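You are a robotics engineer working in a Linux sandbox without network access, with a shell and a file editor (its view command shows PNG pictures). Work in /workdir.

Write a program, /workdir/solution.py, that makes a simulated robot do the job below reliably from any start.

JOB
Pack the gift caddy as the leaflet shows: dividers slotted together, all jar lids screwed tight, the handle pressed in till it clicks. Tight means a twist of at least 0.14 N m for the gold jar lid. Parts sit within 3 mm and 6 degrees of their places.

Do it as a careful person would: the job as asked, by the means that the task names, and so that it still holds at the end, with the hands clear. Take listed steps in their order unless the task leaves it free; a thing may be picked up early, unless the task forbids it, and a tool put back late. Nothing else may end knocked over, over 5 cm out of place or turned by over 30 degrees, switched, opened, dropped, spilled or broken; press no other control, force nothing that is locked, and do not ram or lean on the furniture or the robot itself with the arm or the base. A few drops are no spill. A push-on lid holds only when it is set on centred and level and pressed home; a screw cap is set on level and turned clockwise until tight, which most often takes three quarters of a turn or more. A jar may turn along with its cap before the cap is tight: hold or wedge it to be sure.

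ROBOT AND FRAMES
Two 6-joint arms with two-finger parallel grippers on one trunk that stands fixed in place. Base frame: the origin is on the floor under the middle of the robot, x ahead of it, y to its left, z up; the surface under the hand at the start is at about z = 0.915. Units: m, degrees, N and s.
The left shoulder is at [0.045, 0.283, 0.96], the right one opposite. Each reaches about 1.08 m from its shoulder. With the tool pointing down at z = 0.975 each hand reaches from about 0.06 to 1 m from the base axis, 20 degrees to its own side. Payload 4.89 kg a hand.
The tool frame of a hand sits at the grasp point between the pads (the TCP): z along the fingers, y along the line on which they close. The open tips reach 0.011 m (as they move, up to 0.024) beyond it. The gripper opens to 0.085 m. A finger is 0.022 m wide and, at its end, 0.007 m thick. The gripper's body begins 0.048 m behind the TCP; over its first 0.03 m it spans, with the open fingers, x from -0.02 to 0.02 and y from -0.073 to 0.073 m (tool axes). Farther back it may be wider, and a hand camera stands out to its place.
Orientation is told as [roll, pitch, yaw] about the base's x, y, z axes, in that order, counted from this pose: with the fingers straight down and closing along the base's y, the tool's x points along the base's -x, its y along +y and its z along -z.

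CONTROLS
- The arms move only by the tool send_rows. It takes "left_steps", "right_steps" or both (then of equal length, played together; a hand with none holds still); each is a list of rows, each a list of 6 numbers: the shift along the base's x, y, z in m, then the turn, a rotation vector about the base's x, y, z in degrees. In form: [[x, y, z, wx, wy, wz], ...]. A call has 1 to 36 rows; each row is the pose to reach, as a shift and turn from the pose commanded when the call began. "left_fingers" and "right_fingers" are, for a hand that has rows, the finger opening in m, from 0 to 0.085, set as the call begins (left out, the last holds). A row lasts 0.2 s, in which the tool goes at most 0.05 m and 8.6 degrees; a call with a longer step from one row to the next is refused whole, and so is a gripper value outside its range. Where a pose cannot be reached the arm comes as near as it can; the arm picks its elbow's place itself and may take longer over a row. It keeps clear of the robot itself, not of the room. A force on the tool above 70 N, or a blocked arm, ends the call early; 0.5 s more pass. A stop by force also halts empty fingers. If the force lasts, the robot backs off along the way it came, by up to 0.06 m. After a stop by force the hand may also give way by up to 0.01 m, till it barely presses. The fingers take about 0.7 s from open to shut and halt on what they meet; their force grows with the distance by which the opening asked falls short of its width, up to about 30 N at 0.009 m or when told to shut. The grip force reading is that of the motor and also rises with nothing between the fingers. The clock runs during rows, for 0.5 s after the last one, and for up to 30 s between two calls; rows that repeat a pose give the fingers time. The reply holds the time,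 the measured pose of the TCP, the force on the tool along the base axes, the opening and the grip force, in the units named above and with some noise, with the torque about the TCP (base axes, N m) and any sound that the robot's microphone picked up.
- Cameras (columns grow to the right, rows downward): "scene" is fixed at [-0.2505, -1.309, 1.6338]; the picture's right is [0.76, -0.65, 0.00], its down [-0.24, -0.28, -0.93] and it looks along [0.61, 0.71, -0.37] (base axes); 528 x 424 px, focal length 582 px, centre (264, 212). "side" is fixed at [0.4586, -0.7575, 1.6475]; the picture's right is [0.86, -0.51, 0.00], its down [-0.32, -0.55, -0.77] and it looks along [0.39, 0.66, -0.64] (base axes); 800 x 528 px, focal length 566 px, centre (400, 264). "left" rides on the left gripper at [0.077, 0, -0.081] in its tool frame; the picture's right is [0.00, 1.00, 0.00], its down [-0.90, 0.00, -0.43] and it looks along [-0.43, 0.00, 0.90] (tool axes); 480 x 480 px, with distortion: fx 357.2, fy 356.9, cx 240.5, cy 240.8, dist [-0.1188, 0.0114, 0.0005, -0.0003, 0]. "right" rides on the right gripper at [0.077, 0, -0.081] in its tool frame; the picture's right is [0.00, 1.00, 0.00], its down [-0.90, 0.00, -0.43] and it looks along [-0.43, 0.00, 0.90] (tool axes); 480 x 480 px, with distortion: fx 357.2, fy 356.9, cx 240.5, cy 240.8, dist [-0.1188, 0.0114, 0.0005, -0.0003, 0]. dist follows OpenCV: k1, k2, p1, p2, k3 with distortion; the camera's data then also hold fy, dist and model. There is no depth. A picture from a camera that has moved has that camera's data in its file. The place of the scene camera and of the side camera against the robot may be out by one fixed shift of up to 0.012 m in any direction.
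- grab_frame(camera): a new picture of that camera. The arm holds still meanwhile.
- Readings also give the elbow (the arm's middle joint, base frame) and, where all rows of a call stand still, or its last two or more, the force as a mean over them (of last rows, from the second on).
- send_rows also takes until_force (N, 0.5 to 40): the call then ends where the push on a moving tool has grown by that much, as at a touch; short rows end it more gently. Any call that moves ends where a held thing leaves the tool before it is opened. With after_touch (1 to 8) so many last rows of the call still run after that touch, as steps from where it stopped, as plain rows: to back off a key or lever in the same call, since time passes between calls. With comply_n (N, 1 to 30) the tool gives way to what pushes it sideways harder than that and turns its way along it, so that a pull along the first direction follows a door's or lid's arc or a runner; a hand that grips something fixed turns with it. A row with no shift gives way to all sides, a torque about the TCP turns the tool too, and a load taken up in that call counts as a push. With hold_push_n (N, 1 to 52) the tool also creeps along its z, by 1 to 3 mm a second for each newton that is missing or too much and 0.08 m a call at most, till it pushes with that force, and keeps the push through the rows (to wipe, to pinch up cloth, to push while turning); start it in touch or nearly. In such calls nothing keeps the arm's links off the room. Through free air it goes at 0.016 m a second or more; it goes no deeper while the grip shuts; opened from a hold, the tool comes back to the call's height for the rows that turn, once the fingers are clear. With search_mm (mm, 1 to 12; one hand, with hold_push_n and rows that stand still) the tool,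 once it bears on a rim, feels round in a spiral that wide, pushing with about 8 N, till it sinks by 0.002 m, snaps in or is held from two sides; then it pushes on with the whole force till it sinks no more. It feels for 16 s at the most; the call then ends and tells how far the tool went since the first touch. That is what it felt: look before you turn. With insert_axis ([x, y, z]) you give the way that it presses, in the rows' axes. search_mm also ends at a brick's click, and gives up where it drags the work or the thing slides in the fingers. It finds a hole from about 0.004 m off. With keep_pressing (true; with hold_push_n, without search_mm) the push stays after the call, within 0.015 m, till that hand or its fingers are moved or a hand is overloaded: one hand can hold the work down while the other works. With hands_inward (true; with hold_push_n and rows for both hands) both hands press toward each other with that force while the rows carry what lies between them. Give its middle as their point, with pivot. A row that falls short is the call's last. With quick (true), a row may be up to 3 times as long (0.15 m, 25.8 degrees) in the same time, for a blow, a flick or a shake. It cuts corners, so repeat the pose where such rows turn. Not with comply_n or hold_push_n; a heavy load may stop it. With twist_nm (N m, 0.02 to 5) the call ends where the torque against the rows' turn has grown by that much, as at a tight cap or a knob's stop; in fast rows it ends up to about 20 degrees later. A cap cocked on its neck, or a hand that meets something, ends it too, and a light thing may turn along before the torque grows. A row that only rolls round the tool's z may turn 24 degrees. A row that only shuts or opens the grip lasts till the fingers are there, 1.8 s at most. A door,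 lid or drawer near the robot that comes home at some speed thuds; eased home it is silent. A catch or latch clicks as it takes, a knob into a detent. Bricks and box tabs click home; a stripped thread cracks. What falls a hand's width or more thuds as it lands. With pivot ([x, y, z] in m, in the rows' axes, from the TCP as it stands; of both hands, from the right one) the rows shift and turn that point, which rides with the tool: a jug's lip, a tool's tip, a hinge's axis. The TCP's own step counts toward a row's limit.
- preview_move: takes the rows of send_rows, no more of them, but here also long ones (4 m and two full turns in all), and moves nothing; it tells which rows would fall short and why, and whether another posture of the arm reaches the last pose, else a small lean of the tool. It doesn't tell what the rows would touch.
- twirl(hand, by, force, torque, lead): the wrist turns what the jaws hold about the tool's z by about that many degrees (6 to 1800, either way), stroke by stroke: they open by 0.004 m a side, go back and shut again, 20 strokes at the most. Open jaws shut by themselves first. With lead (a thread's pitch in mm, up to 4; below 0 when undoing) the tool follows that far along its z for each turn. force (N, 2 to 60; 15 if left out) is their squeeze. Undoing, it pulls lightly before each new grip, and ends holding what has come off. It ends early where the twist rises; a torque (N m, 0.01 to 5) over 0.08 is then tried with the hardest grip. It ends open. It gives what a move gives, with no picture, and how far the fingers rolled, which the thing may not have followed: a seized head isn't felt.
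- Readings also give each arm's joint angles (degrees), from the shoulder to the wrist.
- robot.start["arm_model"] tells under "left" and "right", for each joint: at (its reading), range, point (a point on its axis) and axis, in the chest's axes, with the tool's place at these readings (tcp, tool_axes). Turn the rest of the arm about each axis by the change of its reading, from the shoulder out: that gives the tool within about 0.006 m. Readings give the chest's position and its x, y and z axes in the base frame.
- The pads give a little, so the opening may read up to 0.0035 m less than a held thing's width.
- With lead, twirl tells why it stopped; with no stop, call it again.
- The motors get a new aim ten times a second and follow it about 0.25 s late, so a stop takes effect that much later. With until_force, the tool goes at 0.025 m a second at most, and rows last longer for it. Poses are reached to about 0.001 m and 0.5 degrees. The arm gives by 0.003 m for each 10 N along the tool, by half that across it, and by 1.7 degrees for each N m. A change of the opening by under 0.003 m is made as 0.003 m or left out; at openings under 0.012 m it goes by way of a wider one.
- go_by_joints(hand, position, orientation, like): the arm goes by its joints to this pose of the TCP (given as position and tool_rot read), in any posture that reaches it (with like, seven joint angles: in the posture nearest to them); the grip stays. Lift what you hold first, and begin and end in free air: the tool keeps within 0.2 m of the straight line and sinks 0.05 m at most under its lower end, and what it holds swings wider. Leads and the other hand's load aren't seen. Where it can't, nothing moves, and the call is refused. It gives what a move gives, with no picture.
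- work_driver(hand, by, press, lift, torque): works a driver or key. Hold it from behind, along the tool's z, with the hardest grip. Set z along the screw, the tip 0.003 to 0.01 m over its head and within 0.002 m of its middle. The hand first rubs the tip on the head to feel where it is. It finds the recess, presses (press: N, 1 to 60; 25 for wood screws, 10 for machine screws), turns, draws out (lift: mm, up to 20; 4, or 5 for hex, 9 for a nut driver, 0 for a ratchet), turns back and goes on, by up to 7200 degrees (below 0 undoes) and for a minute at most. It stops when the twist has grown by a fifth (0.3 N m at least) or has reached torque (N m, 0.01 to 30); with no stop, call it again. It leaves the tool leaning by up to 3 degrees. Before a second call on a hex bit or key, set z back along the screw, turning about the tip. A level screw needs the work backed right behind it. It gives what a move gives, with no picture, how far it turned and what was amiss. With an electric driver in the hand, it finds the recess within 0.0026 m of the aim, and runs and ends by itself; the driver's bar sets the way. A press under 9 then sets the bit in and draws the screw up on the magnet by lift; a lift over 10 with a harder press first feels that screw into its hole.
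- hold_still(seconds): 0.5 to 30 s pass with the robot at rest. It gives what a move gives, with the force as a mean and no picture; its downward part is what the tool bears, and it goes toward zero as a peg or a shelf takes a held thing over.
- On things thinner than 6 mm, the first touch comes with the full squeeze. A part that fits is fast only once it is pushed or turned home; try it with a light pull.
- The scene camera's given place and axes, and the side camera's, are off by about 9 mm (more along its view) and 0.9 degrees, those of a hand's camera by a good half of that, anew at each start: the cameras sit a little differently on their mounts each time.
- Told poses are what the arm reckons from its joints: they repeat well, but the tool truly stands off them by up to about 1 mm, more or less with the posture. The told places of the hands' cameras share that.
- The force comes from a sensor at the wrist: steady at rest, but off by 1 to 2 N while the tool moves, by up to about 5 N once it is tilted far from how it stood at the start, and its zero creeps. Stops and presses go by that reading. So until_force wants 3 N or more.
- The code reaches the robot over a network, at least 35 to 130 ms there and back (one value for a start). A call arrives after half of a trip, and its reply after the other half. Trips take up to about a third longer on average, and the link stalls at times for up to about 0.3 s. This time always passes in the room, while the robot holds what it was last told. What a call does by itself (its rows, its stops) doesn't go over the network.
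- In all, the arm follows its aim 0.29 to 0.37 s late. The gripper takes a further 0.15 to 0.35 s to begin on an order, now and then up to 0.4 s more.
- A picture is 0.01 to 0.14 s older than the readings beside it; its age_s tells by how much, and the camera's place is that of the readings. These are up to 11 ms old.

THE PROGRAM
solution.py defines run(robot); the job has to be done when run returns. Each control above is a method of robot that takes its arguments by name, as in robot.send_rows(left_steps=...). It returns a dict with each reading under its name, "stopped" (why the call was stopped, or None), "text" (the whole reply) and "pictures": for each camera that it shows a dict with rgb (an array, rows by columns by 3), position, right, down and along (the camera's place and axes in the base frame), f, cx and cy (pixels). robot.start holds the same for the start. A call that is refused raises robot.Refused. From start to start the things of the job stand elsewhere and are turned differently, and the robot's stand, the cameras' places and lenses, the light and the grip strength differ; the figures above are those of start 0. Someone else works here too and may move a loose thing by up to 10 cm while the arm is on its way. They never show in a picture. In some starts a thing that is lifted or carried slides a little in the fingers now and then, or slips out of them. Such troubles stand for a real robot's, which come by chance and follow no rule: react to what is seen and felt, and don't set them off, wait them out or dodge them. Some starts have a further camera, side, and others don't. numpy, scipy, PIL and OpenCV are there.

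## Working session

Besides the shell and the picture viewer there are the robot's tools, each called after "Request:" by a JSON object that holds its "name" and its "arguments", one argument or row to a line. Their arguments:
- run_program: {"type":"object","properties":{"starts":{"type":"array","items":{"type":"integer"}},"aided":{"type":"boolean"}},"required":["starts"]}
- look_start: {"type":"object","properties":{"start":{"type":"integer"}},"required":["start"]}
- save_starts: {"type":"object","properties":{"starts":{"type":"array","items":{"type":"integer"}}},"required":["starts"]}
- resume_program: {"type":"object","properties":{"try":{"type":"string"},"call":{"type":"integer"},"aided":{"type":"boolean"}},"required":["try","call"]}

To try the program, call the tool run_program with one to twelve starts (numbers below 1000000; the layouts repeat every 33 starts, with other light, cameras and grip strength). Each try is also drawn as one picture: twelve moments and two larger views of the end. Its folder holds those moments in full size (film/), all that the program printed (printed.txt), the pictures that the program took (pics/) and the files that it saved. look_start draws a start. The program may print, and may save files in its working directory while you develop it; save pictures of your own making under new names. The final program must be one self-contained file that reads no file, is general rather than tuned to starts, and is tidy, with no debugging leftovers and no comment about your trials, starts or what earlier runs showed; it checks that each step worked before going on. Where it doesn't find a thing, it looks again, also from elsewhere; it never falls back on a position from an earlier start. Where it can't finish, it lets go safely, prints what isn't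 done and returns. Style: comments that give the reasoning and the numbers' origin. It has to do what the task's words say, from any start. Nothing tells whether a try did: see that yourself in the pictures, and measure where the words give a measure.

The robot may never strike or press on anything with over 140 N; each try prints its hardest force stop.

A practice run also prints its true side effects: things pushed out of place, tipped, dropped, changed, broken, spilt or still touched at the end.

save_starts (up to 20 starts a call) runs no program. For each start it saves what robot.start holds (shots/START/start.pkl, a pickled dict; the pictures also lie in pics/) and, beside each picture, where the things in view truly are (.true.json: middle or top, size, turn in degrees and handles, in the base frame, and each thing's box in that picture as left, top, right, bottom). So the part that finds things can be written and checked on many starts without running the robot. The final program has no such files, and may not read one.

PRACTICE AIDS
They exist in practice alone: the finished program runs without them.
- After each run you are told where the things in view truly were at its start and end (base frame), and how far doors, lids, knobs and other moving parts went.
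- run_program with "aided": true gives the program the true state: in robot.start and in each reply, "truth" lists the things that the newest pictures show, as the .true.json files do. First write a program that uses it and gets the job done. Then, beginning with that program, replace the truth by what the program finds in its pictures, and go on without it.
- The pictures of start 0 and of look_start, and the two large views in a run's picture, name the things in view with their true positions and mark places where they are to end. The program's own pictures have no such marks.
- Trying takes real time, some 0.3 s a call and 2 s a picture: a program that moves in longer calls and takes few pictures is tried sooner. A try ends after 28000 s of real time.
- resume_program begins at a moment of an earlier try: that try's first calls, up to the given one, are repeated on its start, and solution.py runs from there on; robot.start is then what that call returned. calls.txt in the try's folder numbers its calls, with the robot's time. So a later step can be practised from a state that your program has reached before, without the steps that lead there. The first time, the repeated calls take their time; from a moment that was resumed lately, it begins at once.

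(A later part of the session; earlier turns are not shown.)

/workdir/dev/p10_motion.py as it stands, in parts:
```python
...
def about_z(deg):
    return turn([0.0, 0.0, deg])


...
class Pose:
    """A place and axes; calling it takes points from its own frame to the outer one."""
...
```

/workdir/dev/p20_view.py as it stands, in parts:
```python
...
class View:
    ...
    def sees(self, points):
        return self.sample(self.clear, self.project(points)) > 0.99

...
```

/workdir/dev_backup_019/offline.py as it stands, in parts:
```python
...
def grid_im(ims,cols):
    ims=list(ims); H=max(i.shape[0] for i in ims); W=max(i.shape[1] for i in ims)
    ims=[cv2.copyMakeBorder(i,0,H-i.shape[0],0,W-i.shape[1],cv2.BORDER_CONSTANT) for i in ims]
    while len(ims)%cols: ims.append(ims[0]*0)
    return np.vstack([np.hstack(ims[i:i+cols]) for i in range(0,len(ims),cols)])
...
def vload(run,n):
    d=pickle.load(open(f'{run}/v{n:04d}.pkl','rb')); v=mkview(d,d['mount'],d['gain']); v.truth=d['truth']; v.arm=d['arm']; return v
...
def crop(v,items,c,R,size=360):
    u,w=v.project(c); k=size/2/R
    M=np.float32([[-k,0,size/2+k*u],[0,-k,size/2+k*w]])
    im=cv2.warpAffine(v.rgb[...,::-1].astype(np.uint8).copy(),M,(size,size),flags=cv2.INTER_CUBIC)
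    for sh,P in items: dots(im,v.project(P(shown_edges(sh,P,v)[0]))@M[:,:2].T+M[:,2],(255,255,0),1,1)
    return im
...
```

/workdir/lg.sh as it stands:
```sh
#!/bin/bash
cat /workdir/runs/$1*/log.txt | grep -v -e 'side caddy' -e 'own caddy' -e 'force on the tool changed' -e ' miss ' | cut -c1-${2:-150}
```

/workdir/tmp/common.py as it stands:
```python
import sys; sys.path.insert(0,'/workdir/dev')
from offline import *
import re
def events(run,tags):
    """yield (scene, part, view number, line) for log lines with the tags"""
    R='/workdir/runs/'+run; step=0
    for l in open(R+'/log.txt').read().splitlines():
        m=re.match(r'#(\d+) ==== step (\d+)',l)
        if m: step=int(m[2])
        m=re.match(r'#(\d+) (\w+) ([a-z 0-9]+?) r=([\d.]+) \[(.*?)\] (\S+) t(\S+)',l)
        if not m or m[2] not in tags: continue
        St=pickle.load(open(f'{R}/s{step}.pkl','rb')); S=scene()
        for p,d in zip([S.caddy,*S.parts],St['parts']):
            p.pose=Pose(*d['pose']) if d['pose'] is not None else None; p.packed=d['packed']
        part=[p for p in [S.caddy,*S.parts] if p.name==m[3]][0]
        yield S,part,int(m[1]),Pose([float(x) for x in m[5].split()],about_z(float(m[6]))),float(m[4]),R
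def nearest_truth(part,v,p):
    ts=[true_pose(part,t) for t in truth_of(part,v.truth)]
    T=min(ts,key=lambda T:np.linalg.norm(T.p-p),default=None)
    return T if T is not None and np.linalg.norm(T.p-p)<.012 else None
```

Request:
{"name": "run_program", "arguments": {
  "starts": [4,10,7],
  "aided": true
}}

```text
start 4: the program ran to its end; ended at 759 s after 343 calls; force stops 0; side effects: none; picture: runs/020_start4/film.png
truly, at the start (base frame, m): pine gift caddy middle [0.747, 0.168, 0.983], turned 15.0 degrees; long card divider middle [0.879, 0.593, 0.945], turned -81.0 degrees; short card divider middle [0.809, 0.652, 0.945], turned -81.0 degrees; short card divider middle [0.755, 0.644, 0.945], turned -81.0 degrees; short card divider middle [0.7, 0.635, 0.945], turned -81.0 degrees; strawberry jam jar middle [0.838, -0.25, 0.957], turned -94.0 degrees; apricot jam jar middle [0.847, -0.111, 0.957], turned -94.0 degrees; blueberry jam jar middle [0.925, -0.36, 0.957], turned 171.0 degrees; mint jelly jar middle [0.842, -0.181, 0.957], turned -94.0 degrees; maple syrup bottle middle [0.921, -0.151, 0.97], turned -94.0 degrees; blue tea tin middle [0.761, 0.498, 0.962], turned -81.0 degrees; teal cocoa tin middle [0.836, 0.51, 0.962], turned -81.0 degrees; honey bottle middle [0.911, -0.29, 0.97], turned -94.0 degrees; gold jar lid middle [0.775, -0.106, 0.93], turned -94.0 degrees; gold jar lid middle [0.771, -0.176, 0.93], turned -94.0 degrees; gold jar lid middle [0.766, -0.246, 0.93], turned -94.0 degrees
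truly, at the end (base frame, m): pine gift caddy middle [0.586, 0.03, 0.983], turned -90.0 degrees; long card divider middle [0.586, 0.03, 0.944], turned 90.0 degrees; short card divider middle [0.586, -0.031, 0.944], turned 180.0 degrees; short card divider middle [0.617, 0.222, 0.916], turned -160.0 degrees; short card divider middle [0.587, 0.09, 0.944], turned -180.0 degrees; strawberry jam jar middle [0.555, 0.12, 0.956], turned -55.0 degrees; apricot jam jar middle [0.556, 0.059, 0.956], turned -75.0 degrees; blueberry jam jar middle [0.555, 0.0, 0.956], turned -155.0 degrees; mint jelly jar middle [0.701, -0.094, 0.939], turned -133.0 degrees; maple syrup bottle middle [0.616, 0.12, 0.969], turned -34.0 degrees; blue tea tin middle [0.616, 0.058, 0.961], turned -180.0 degrees; teal cocoa tin middle [0.617, -0.001, 0.961], turned -90.0 degrees; honey bottle middle [0.616, -0.061, 0.969], turned -44.0 degrees; gold jar lid middle [0.775, -0.106, 0.93], turned -94.0 degrees; gold jar lid middle [0.771, -0.176, 0.93], turned -94.0 degrees; gold jar lid middle [0.766, -0.246, 0.93], turned -94.0 degrees
nts, *again, handle]], self.end]
                                            ~~~~~~~~~~~~^^^^^^
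  File "solution.py", line 1594, in attempt
    say("TROUBLE", trouble, part.pose.p if part.pose else None, "t", self.link.reply["t"])
    ~~~^^^^^^^^^^^^^^^^^^^^^^^^^^^^^^^^^^^^^^^^^^^^^^^^^^^^^^^^^^^^^^^^^^^^^^^^^^^^^^^^^^^
  File "solution.py", line 1646, in say
    if _T[0]>MAXT: _L.write('ABORT '+str(w)+'\n'); _L.flush(); raise RuntimeError('too many troubles')
                                                               ^^^^^^^^^^^^^^^^^^^^^^^^^^^^^^^^^^^^^^^
RuntimeError: too many troubles

start 10: the program ran to its end; ended at 1635 s after 721 calls; force stops 1, the hardest at 90 N; side effects: none; picture: runs/020_start10/film.png
truly, at the start (base frame, m): pine gift caddy middle [0.742, 0.074, 0.983], turned 83.0 degrees; long card divider middle [0.896, 0.483, 0.945], turned -94.0 degrees; short card divider middle [0.841, 0.557, 0.945], turned -94.0 degrees; short card divider middle [0.786, 0.56, 0.945], turned -94.0 degrees; short card divider middle [0.731, 0.564, 0.945], turned -94.0 degrees; strawberry jam jar middle [0.836, -0.315, 0.957], turned -91.0 degrees; apricot jam jar middle [0.839, -0.175, 0.957], turned -91.0 degrees; blueberry jam jar middle [0.905, -0.473, 0.939], turned -179.0 degrees; mint jelly jar middle [0.838, -0.245, 0.957], turned -91.0 degrees; maple syrup bottle middle [0.914, -0.212, 0.97], turned -91.0 degrees; blue tea tin middle [0.76, 0.417, 0.962], turned -94.0 degrees; teal cocoa tin middle [0.835, 0.412, 0.962], turned -94.0 degrees; honey bottle middle [0.929, -0.352, 0.97], turned 3.0 degrees; gold jar lid middle [0.767, -0.174, 0.93], turned -91.0 degrees; gold jar lid middle [0.766, -0.243, 0.93], turned -91.0 degrees; gold jar lid middle [0.764, -0.313, 0.93], turned -91.0 degrees
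truly, at the end (base frame, m): pine gift caddy middle [0.585, 0.031, 0.983], turned -90.0 degrees; long card divider middle [0.586, 0.031, 0.944], turned 90.0 degrees; short card divider middle [0.586, -0.029, 0.944], turned -180.0 degrees; short card divider middle [0.586, 0.031, 0.944], turned -180.0 degrees; short card divider middle [0.585, 0.091, 0.944], turned -180.0 degrees; strawberry jam jar middle [0.556, 0.122, 0.956], turned -52.0 degrees; apricot jam jar middle [0.556, 0.061, 0.956], turned -74.0 degrees; blueberry jam jar middle [0.556, 0.001, 0.956], turned -5.0 degrees; mint jelly jar middle [0.555, -0.06, 0.956], turned -137.0 degrees; maple syrup bottle middle [0.615, 0.122, 0.969], turned -15.0 degrees; blue tea tin middle [0.615, 0.06, 0.961], turned -180.0 degrees; teal cocoa tin middle [0.616, 0.001, 0.961], turned -90.0 degrees; honey bottle middle [0.617, -0.06, 0.969], turned 45.0 degrees; gold jar lid middle [0.556, 0.061, 0.986], turned 33.0 degrees; gold jar lid middle [0.556, 0.122, 0.986], turned 8.0 degrees; gold jar lid middle [0.556, 0.001, 0.986], turned 45.0 degrees
not done: []

start 7: the program ran to its end; ended at 1462 s after 652 calls; force stops 0; side effects: none; picture: runs/020_start7/film.png
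truly, at the start (base frame, m): pine gift caddy middle [0.753, 0.081, 0.983], turned 82.0 degrees; long card divider middle [0.881, 0.493, 0.945], turned -82.0 degrees; short card divider middle [0.811, 0.553, 0.945], turned -82.0 degrees; short card divider middle [0.757, 0.545, 0.945], turned -82.0 degrees; short card divider middle [0.703, 0.537, 0.945], turned -82.0 degrees; strawberry jam jar middle [0.846, -0.357, 0.957], turned -86.0 degrees; apricot jam jar middle [0.837, -0.218, 0.957], turned -86.0 degrees; blueberry jam jar middle [0.851, -0.427, 0.957], turned -86.0 degrees; mint jelly jar middle [0.841, -0.288, 0.957], turned -86.0 degrees; maple syrup bottle middle [0.915, -0.248, 0.97], turned -86.0 degrees; blue tea tin middle [0.761, 0.399, 0.962], turned -82.0 degrees; teal cocoa tin middle [0.836, 0.41, 0.962], turned -82.0 degrees; honey bottle middle [0.921, -0.427, 0.97], turned -119.0 degrees; gold jar lid middle [0.765, -0.222, 0.93], turned -86.0 degrees; gold jar lid middle [0.77, -0.292, 0.93], turned -86.0 degrees; gold jar lid middle [0.774, -0.362, 0.93], turned -86.0 degrees
truly, at the end (base frame, m): pine gift caddy middle [0.585, 0.032, 0.983], turned -90.0 degrees; long card divider middle [0.585, 0.032, 0.944], turned 90.0 degrees; short card divider middle [0.586, -0.028, 0.944], turned -180.0 degrees; short card divider middle [0.585, 0.032, 0.944], turned -180.0 degrees; short card divider middle [0.586, 0.092, 0.944], turned -180.0 degrees; strawberry jam jar middle [0.555, 0.123, 0.956], turned -37.0 degrees; apricot jam jar middle [0.555, 0.062, 0.956], turned -58.0 degrees; blueberry jam jar middle [0.555, 0.003, 0.956], turned -46.0 degrees; mint jelly jar middle [0.555, -0.057, 0.956], turned -117.0 degrees; maple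 syrup bottle middle [0.615, 0.123, 0.969], turned -7.0 degrees; blue tea tin middle [0.616, 0.063, 0.961], turned -180.0 degrees; teal cocoa tin middle [0.615, 0.003, 0.961], turned -90.0 degrees; honey bottle middle [0.615, -0.057, 0.969], turned -59.0 degrees; gold jar lid middle [0.555, 0.062, 0.986], turned 39.0 degrees; gold jar lid middle [0.555, 0.123, 0.986], turned 78.0 degrees; gold jar lid middle [0.555, -0.057, 0.986], turned -22.0 degrees
not done: []
```

```bash
cd /workdir; ./lg.sh 020_start4 150 | grep -e TROUBLE -e STOP -e SOUND -e ABORT -e GIVEUP -e 'plan' -e none | head -50; echo; ./lg.sh 020_start10 170 | grep -e TROUBLE -e STOP -e SOUND -e ABORT | grep -v 'twist' | head -30;  ./lg.sh 020_start7 170 | grep -e TROUBLE -e STOP -e SOUND -e ABORT | grep -v twist | head
```

```text
#46 plan caddy 0.2900 left [15. -0. -0.  0.] [-90.   0.  -0.   0.]
#62 plan long divider 0.8600 left [99.  0.  0. -0.] [-90.  -0.   0.   0.]
#68 TROUBLE the way to the long divider is blocked [0.8793 0.5921 0.924 ] t 148.4000
#77 plan long divider 5.8800 left [99.  8.  1. -0.] [-90.  -8.   0.   0.]
#101 plan short divider 1 1.4200 left [99. -8. -1.  0.] [-0.  0.  8. -0.]
#124 plan short divider 2 0.4900 left [99. -0. -0.  0.] [-0. -0.  0.  0.]
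#135   STOP stopped in row 8 (left hand): the held thing left the tool; the commanded pose is now the measured one
#135   SOUND heard: thud
#135 TROUBLE the short divider 2 slipped out of the hand [0.6193 0.1511 1.0644] t 308.8000
#142 TROUBLE there is no room to take the short divider 2 [0.6232 0.2028 0.9165] t 322.0000
#148 TROUBLE there is no room to take the short divider 2 [0.623  0.2026 0.9165] t 331.4000
#154 TROUBLE there is no room to take the short divider 2 [0.6229 0.2026 0.9165] t 340.9000
#160 TROUBLE there is no room to take the short divider 2 [0.6229 0.2027 0.9165] t 350.4000
#166 TROUBLE there is no room to take the short divider 2 [0.623  0.2027 0.9165] t 360.0000
#166 GIVEUP short divider 2
#166 plan short divider 3 1.4900 left [99. -8. -1.  0.] [-0. -0.  8.  0.]
#188 plan cocoa tin 0.0500 left [ 7.  0. -0.  0.] [ 0. -0.  0.  0.]
#209 plan tea tin 0.2900 left [ 9.  0. -0.  0.] [-90.   0.   0.  -0.]
#230 plan maple syrup 2.0900 right [ 10.   3. -16.   0.] [70. 15. -5.  0.]
#252 plan honey 1.0500 right [ 0.  0. -8.  0.] [50.  6. -5.  0.]
#273 plan strawberry jar 0.0000 right [ 0. -0.  0.  0.] [40. -0.  0.  0.]
#294 plan apricot jar 0.0000 right [10. -0. -0.  0.] [30. -0.  0.  0.]
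#314 plan blueberry jar 1.0000 right [-10.  -1.  -8.   0.] [30.  4. -7.  0.]
#335 plan mint jar 0.1700 right [10. -0.  0.  0.] [-30.  -0.   0.   0.]
#343   STOP stopped in row 14 (right hand): the held thing left the tool; the commanded pose is now the measured one
ABORT ('TROUBLE', Trouble('the mint jar slipped out of the hand'), array([ 0.7106, -0.1268,  0.9536]), 't', 758.9)
    say("TROUBLE", trouble, part.pose.p if part.pose else None, "t", self.link.reply["t"])
    if _T[0]>MAXT: _L.write('ABORT '+str(w)+'\n'); _L.flush(); raise RuntimeError('too many troubles')

#200   STOP stopped in row 11 (left hand): the held thing left the tool; the commanded pose is now the measured one
#200 TROUBLE the tea tin slipped out of the hand [0.7179 0.3159 0.9536] t 453.6000
#315   STOP stopped in row 8 (left hand): the force on the tool passed its limit at 90 N (the readings are from after the stop) (hand on the other arm); the commanded pos
#315 TROUBLE the left arm did not get to [ 0.5  -0.16  1.15]: stopped in row 8 (left hand): the force on the tool passed its limit at 90 N (the readings are from after th
#425   STOP stopped in row 5 (right hand): the held thing left the tool; the commanded pose is now the measured one
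#439   STOP stopped in row 22 (right hand): the torque grew by the amount asked; the commanded pose is now the measured one
#444   STOP stopped in row 11 (right hand): the torque grew by the amount asked; the commanded pose is now the measured one
#489   STOP stopped in row 25 (right hand): the torque grew by the amount asked; the commanded pose is now the measured one
#494   STOP stopped in row 11 (right hand): the torque grew by the amount asked; the commanded pose is now the measured one
#558   STOP stopped in row 25 (right hand): the torque grew by the amount asked; the commanded pose is now the measured one
#563   STOP stopped in row 11 (right hand): the torque grew by the amount asked; the commanded pose is now the measured one
#633   STOP stopped in row 24 (right hand): the torque grew by the amount asked; the commanded pose is now the measured one
#638   STOP stopped in row 11 (right hand): the torque grew by the amount asked; the commanded pose is now the measured one
#69 TROUBLE the way to the long divider is blocked [0.8805 0.4946 0.924 ] t 149.6000
#397   STOP stopped in row 23 (right hand): the torque grew by the amount asked; the commanded pose is now the measured one
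#402   STOP stopped in row 11 (right hand): the torque grew by the amount asked; the commanded pose is now the measured one
#451   STOP stopped in row 5 (right hand): the held thing left the tool; the commanded pose is now the measured one
#460   STOP stopped in row 24 (right hand): the torque grew by the amount asked; the commanded pose is now the measured one
#465   STOP stopped in row 11 (right hand): the torque grew by the amount asked; the commanded pose is now the measured one
#510   STOP stopped in row 25 (right hand): the torque grew by the amount asked; the commanded pose is now the measured one
#515   STOP stopped in row 10 (right hand): the torque grew by the amount asked; the commanded pose is now the measured one
#565   STOP stopped in row 23 (right hand): the torque grew by the amount asked; the commanded pose is now the measured one
#570   STOP stopped in row 11 (right hand): the torque grew by the amount asked; the commanded pose is now the measured one
```

View /workdir/runs/020_start10/film.png

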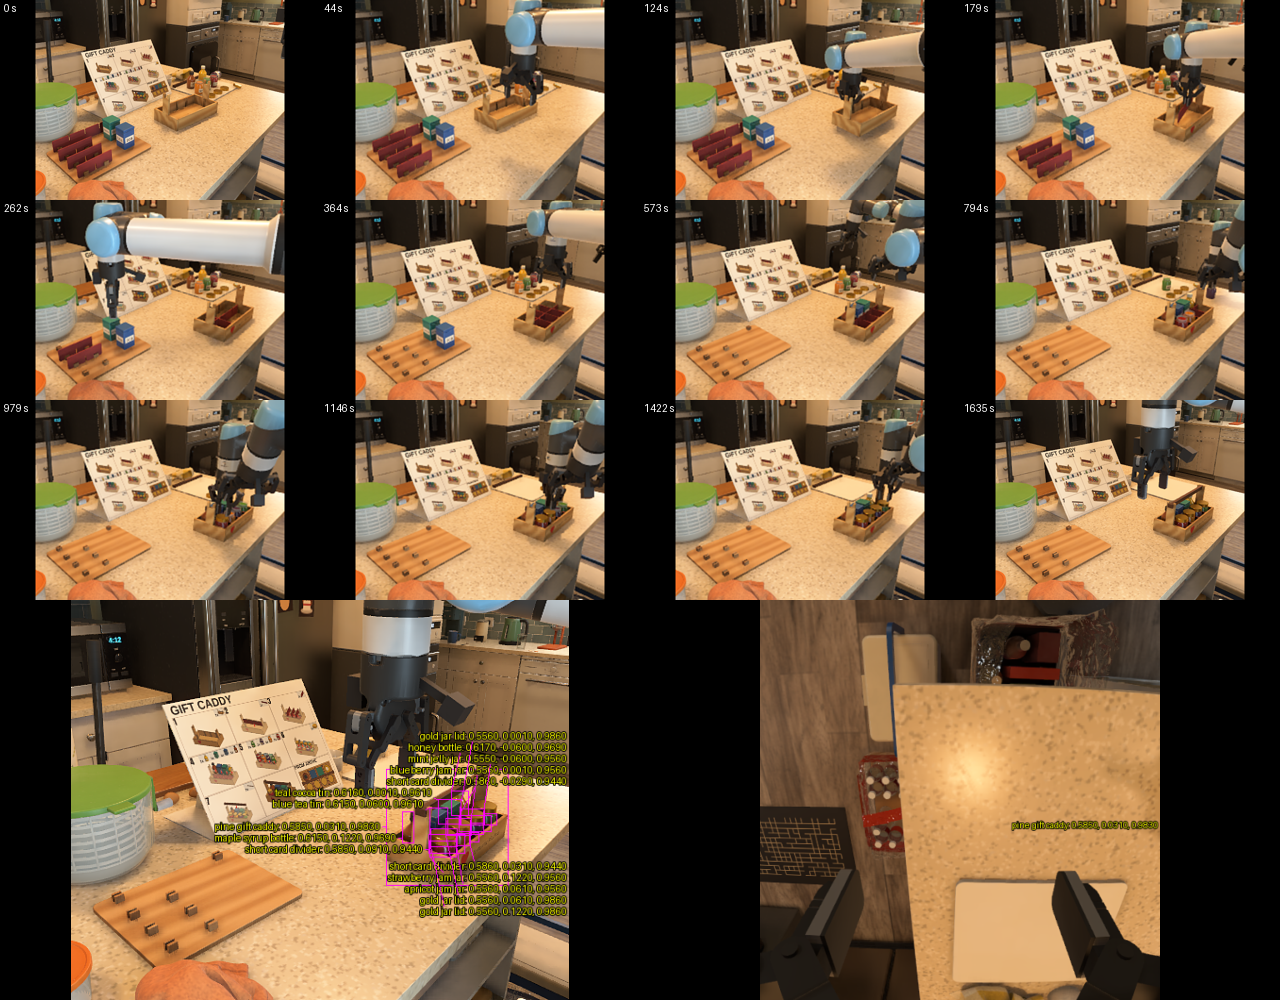

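```bash
cd /workdir; for s in 4 10 7; do stat -c '%y %n' runs/020_start$s/s0.pkl runs/020_start$s/log.txt runs/020_start$s/film.png | cut -c12-19,36-; done; ls runs/020_start7/v*.pkl | wc -l; ./lg.sh 020_start10 150 | tail -22;  ./lg.sh 020_start7 150 | tail -16; ./lg.sh 020_start10 120 | awk -F'[# ]' '$2>=400 && $2<=455'
```

```text
07:23:24 runs/020_start4/s0.pkl
07:45:32 runs/020_start4/log.txt
00:00:00 runs/020_start4/film.png
07:23:22 runs/020_start10/s0.pkl
08:10:07 runs/020_start10/log.txt
00:00:00 runs/020_start10/film.png
07:23:23 runs/020_start7/s0.pkl
08:05:54 runs/020_start7/log.txt
00:00:00 runs/020_start7/film.png
141
#680 seat error [0.4933 0.6491 0.    ] 0.0000
#680 ==== step 23 t 1548.1000 cpu 48
#684 packed lid 2 r=0.72 [0.555  0.0604 0.9799] 29.9 t0.0 err [-2.  -0.6  0.2] -3.1 tilt 0
#684 seat error [0.9629 0.4559 0.    ] 0.0000
#684 ==== step 24 t 1551.3000 cpu 48
#688 packed lid 3 r=0.81 [ 0.5542 -0.0001  0.98  ] 50.5 t0.1 err [-1.8 -1.1  0.3] 5.5 tilt 0
#688 seat error [0.2206 0.048  0.    ] 0.0000
#688 ==== step 25 t 1554.4000 cpu 48
#688 plan handle 4.2900 right [ 89.  -0. -10.   0.] [ 90.  -0. -10.   0.]
#693 hover handle r=0.56 [ 0.9792 -0.2843  0.9238] 88.7 t0.1 
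#697 grip handle 0.0122 t 1577.2000
#701 held handle r=0.61 [-1.7 -2.6  0.3]
#701 held handle r=0.61 [0.5847 0.0312 1.0648] 89.8 t0.2 
#705 down [-0.1437  0.1925  2.8603] [-0.1 -0.3  0.5]
#706 first [-0.2437  0.5925  1.5603] [-0.4 -0.1  9.8] [-0.02  0.07 -0.03]
#711 top [ 0.401  -0.3326  2.9977] [ 0.  -0.6 -0.1]
#712 pressed 20 [ 0.201  -0.4326  2.8977] [-1.4 -1.5 19.2] 0
#713 pressed 35 [ 0.101  -0.4326  2.8977] [-2.6 -2.7 34.8] 0
#714 pressed 50 [ 0.001  -0.4326  2.7977] [-3.7 -3.2 49.9] 0
#719 packed handle r=0.69 [0.5843 0.0304 1.032 ] 90.4 t0.2 
#719 seat error [-0.1662  0.0278  0.    ] 0.4264
#719 ==== step 26 t 1626.2000 cpu 49
#620 seat error [-0.7699  0.921   0.    ] 0.0000
#620 ==== step 25 t 1382.9000 cpu 44
#620 plan handle 6.8500 right [-86.   1. -15.   0.] [90.  0. 15. -0.]
#624 hover handle r=0.58 [ 0.9859 -0.3134  0.924 ] 93.6 t0.0 
#628 grip handle 0.0121 t 1400.2000
#632 held handle r=0.59 [-1.7 -3.4  0.1]
#632 held handle r=0.59 [0.5852 0.0342 1.0649] -90.1 t0.2 
#636 down [-0.0406  0.4293  2.7189] [0.3 0.1 0.7]
#637 first [0.0594 0.6293 2.6189] [-0.2 -0.4 10.7] [-0.02  0.12 -0.01]
#642 top [ 0.1859 -0.159   3.7011] [ 0.6 -0.1  1.2]
#643 pressed 20 [ 0.2859 -0.059   3.3011] [-0.5 -0.4 20.1] 0
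#644 pressed 35 [-0.2141 -0.159   2.1011] [-2.4 -1.6 34.4] 0
#645 pressed 50 [-0.3141 -0.159   2.0011] [-3.2 -2.3 50.1] 0
#650 packed handle r=0.71 [0.585  0.0324 1.0328] -89.7 t0.1 
#650 seat error [-0.3591  0.026   0.    ] 0.2259
#650 ==== step 26 t 1453.5000 cpu 45
#402 grip lid 1 0.0464 t 918.3000
#406 held lid 1 r=0.49 [ 0.   1.1 -1.1]
#406 held lid 1 r=0.49 [0.5538 0.1213 1.0051] 9.7 t0.2 err [-1.2 -0.7 -0.6] 97.7 tilt 1
#410 down [ 0.149  -0.2559  2.1104] [-0.3 -0.3 -0.3]
#411 first [ 0.049  -0.0559  1.8104] [-3.8 -1.6  9.4] [ 0.    0.14 -0.02]
#418 packed lid 1 r=0.42 [0.5539 0.1203 0.979 ] 10.7 t0.2 err [-0.1 -1.7 -2.7] 98.7 tilt 0
#423 touch [0.5341 0.0216 2.4552]
#424 stroke [-0.6659  1.0216  2.0552] 69.9009 [-4.7 -1.1 13. ] 0.0247
#425   STOP stopped in row 5 (right hand): the held thing left the tool; the commanded pose is now the measured one
#428 touch [0.0341 0.2216 1.7552]
#429 stroke [-0.2659  0.8216  0.9552] 69.7997 [-2.1  0.4 13.9] 0.0289
#433 touch [-0.0659 -0.0784  1.1552]
#434 stroke [-0.2659  1.1216 -0.1448] 70.1997 [-2.2  0.6 13.9] 0.0289
#438 touch [-0.1659  0.1216  0.4552]
#439   STOP stopped in row 22 (right hand): the torque grew by the amount asked; the commanded pose is now the measured 
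#439 stroke [0.8341 1.1216 0.0552] 51.1995 [-0.7 -1.1  2. ] 0.0239
#443 touch [-0.2659 -0.4784 -0.1448]
#444   STOP stopped in row 11 (right hand): the torque grew by the amount asked; the commanded pose is now the measured 
#444 stroke [0.3341 0.6216 0.1552] 1.9001 [ 0.  -0.5  2.1] 0.0243
#451 packed lid 1 r=0.64 [0.5542 0.1209 0.9798] 10.6 t0.0 err [-1.8 -1.1  0.1] 2.6 tilt 0
#451 seat error [0.4974 0.644  0.    ] 0.0000
#451 ==== step 15 t 1046.3000 cpu 42
#451 plan lid 2 1.1900 right [10.  0.  0. -0.] [40. -0.  0.  0.]
#455 hover lid 2 r=0.70 [ 0.7659 -0.1741  0.924 ] -0.0 t0.0 err [-1.1 -0.1  0.3] 91.0 tilt 0
```

```bash
cd /workdir; grep -n -i -e heard -e click runs/020_start10/replies.txt runs/020_start7/replies.txt | head; awk '/^#63[3-9] |^#64[0-6] /{print} ' runs/020_start7/replies.txt; awk '/^#636 /,/^#638 /' runs/020_start7/replies.txt | grep -v -e '^left' -e chest -e joint -e elbow; cat > tmp/h3.py <<'E'
from common import *
ims=[]
for R,ns,P in (('020_start7',(649,650),Pose([0.585,0.0324,0.915],about_z(-90))),('020_start10',(718,719),Pose([0.585,0.031,0.915],about_z(-90)))):
    for n in ns:
        v=vload('/workdir/runs/'+R,n)
        for e in (-1,1):
            c=P([e*.125,0,.125])
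            if v.sees(c[None])[0]: ims.append(crop(v,[],c,30*.25/np.linalg.norm(v.p-c)*1.3,400))
cv2.imwrite('/workdir/tmp/a.png',grid_im(ims,3))
E
cd tmp; python h3.py
```

```text
runs/020_start10/replies.txt:12531:heard: snap
runs/020_start7/replies.txt:11075:heard: snap
#633 send_rows {'right_steps': 2}
#634 send_rows {'right_steps': 2}
#635 send_rows {'right_steps': 9, 'until_force': 5}
#636 send_rows {'right_steps': 24, 'until_force': 5}
#637 send_rows {'right_steps': 8, 'hold_push_n': 10}
#638 send_rows {'right_steps': 2, 'right_fingers': 0.0191}
#639 send_rows {'right_steps': 5}
#640 send_rows {'right_steps': 2}
#641 send_rows {'right_steps': 2, 'right_fingers': 0.0}
#642 send_rows {'right_steps': 36, 'until_force': 4.0}
#643 send_rows {'right_steps': 8, 'hold_push_n': 20}
#644 send_rows {'right_steps': 8, 'hold_push_n': 35}
#645 send_rows {'right_steps': 8, 'hold_push_n': 50}
#646 send_rows {'right_steps': 12}
#636 send_rows {'right_steps': 24, 'until_force': 5}
t: 1424.5
right_position: [0.5854, 0.0322, 1.0632]
right_tool_rot: [-0.1, -0.2, 90.2]
right_wrist_force: [0.3, 0.1, 0.7]
right_ft_torque: [0.02, 0.05, 0.02]
right_width: 0.0121
right_gripper_force: 35.0
stopped in row 15 (right hand): the force on the tool changed by as much as was asked; the commanded pose now lies on the row's line, as far along as the tool got
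#637 send_rows {'right_steps': 8, 'hold_push_n': 10}
t: 1426.8
right_position: [0.5855, 0.0324, 1.0631]
right_tool_rot: [-0.2, -0.3, 90.2]
right_wrist_force: [-0.2, -0.4, 10.7]
right_mean force: [-0.33, -0.56, 8.81]
right_ft_torque: [-0.02, 0.12, -0.01]
right_width: 0.0121
right_gripper_force: 35.1
#638 send_rows {'right_steps': 2, 'right_fingers': 0.0191}
```

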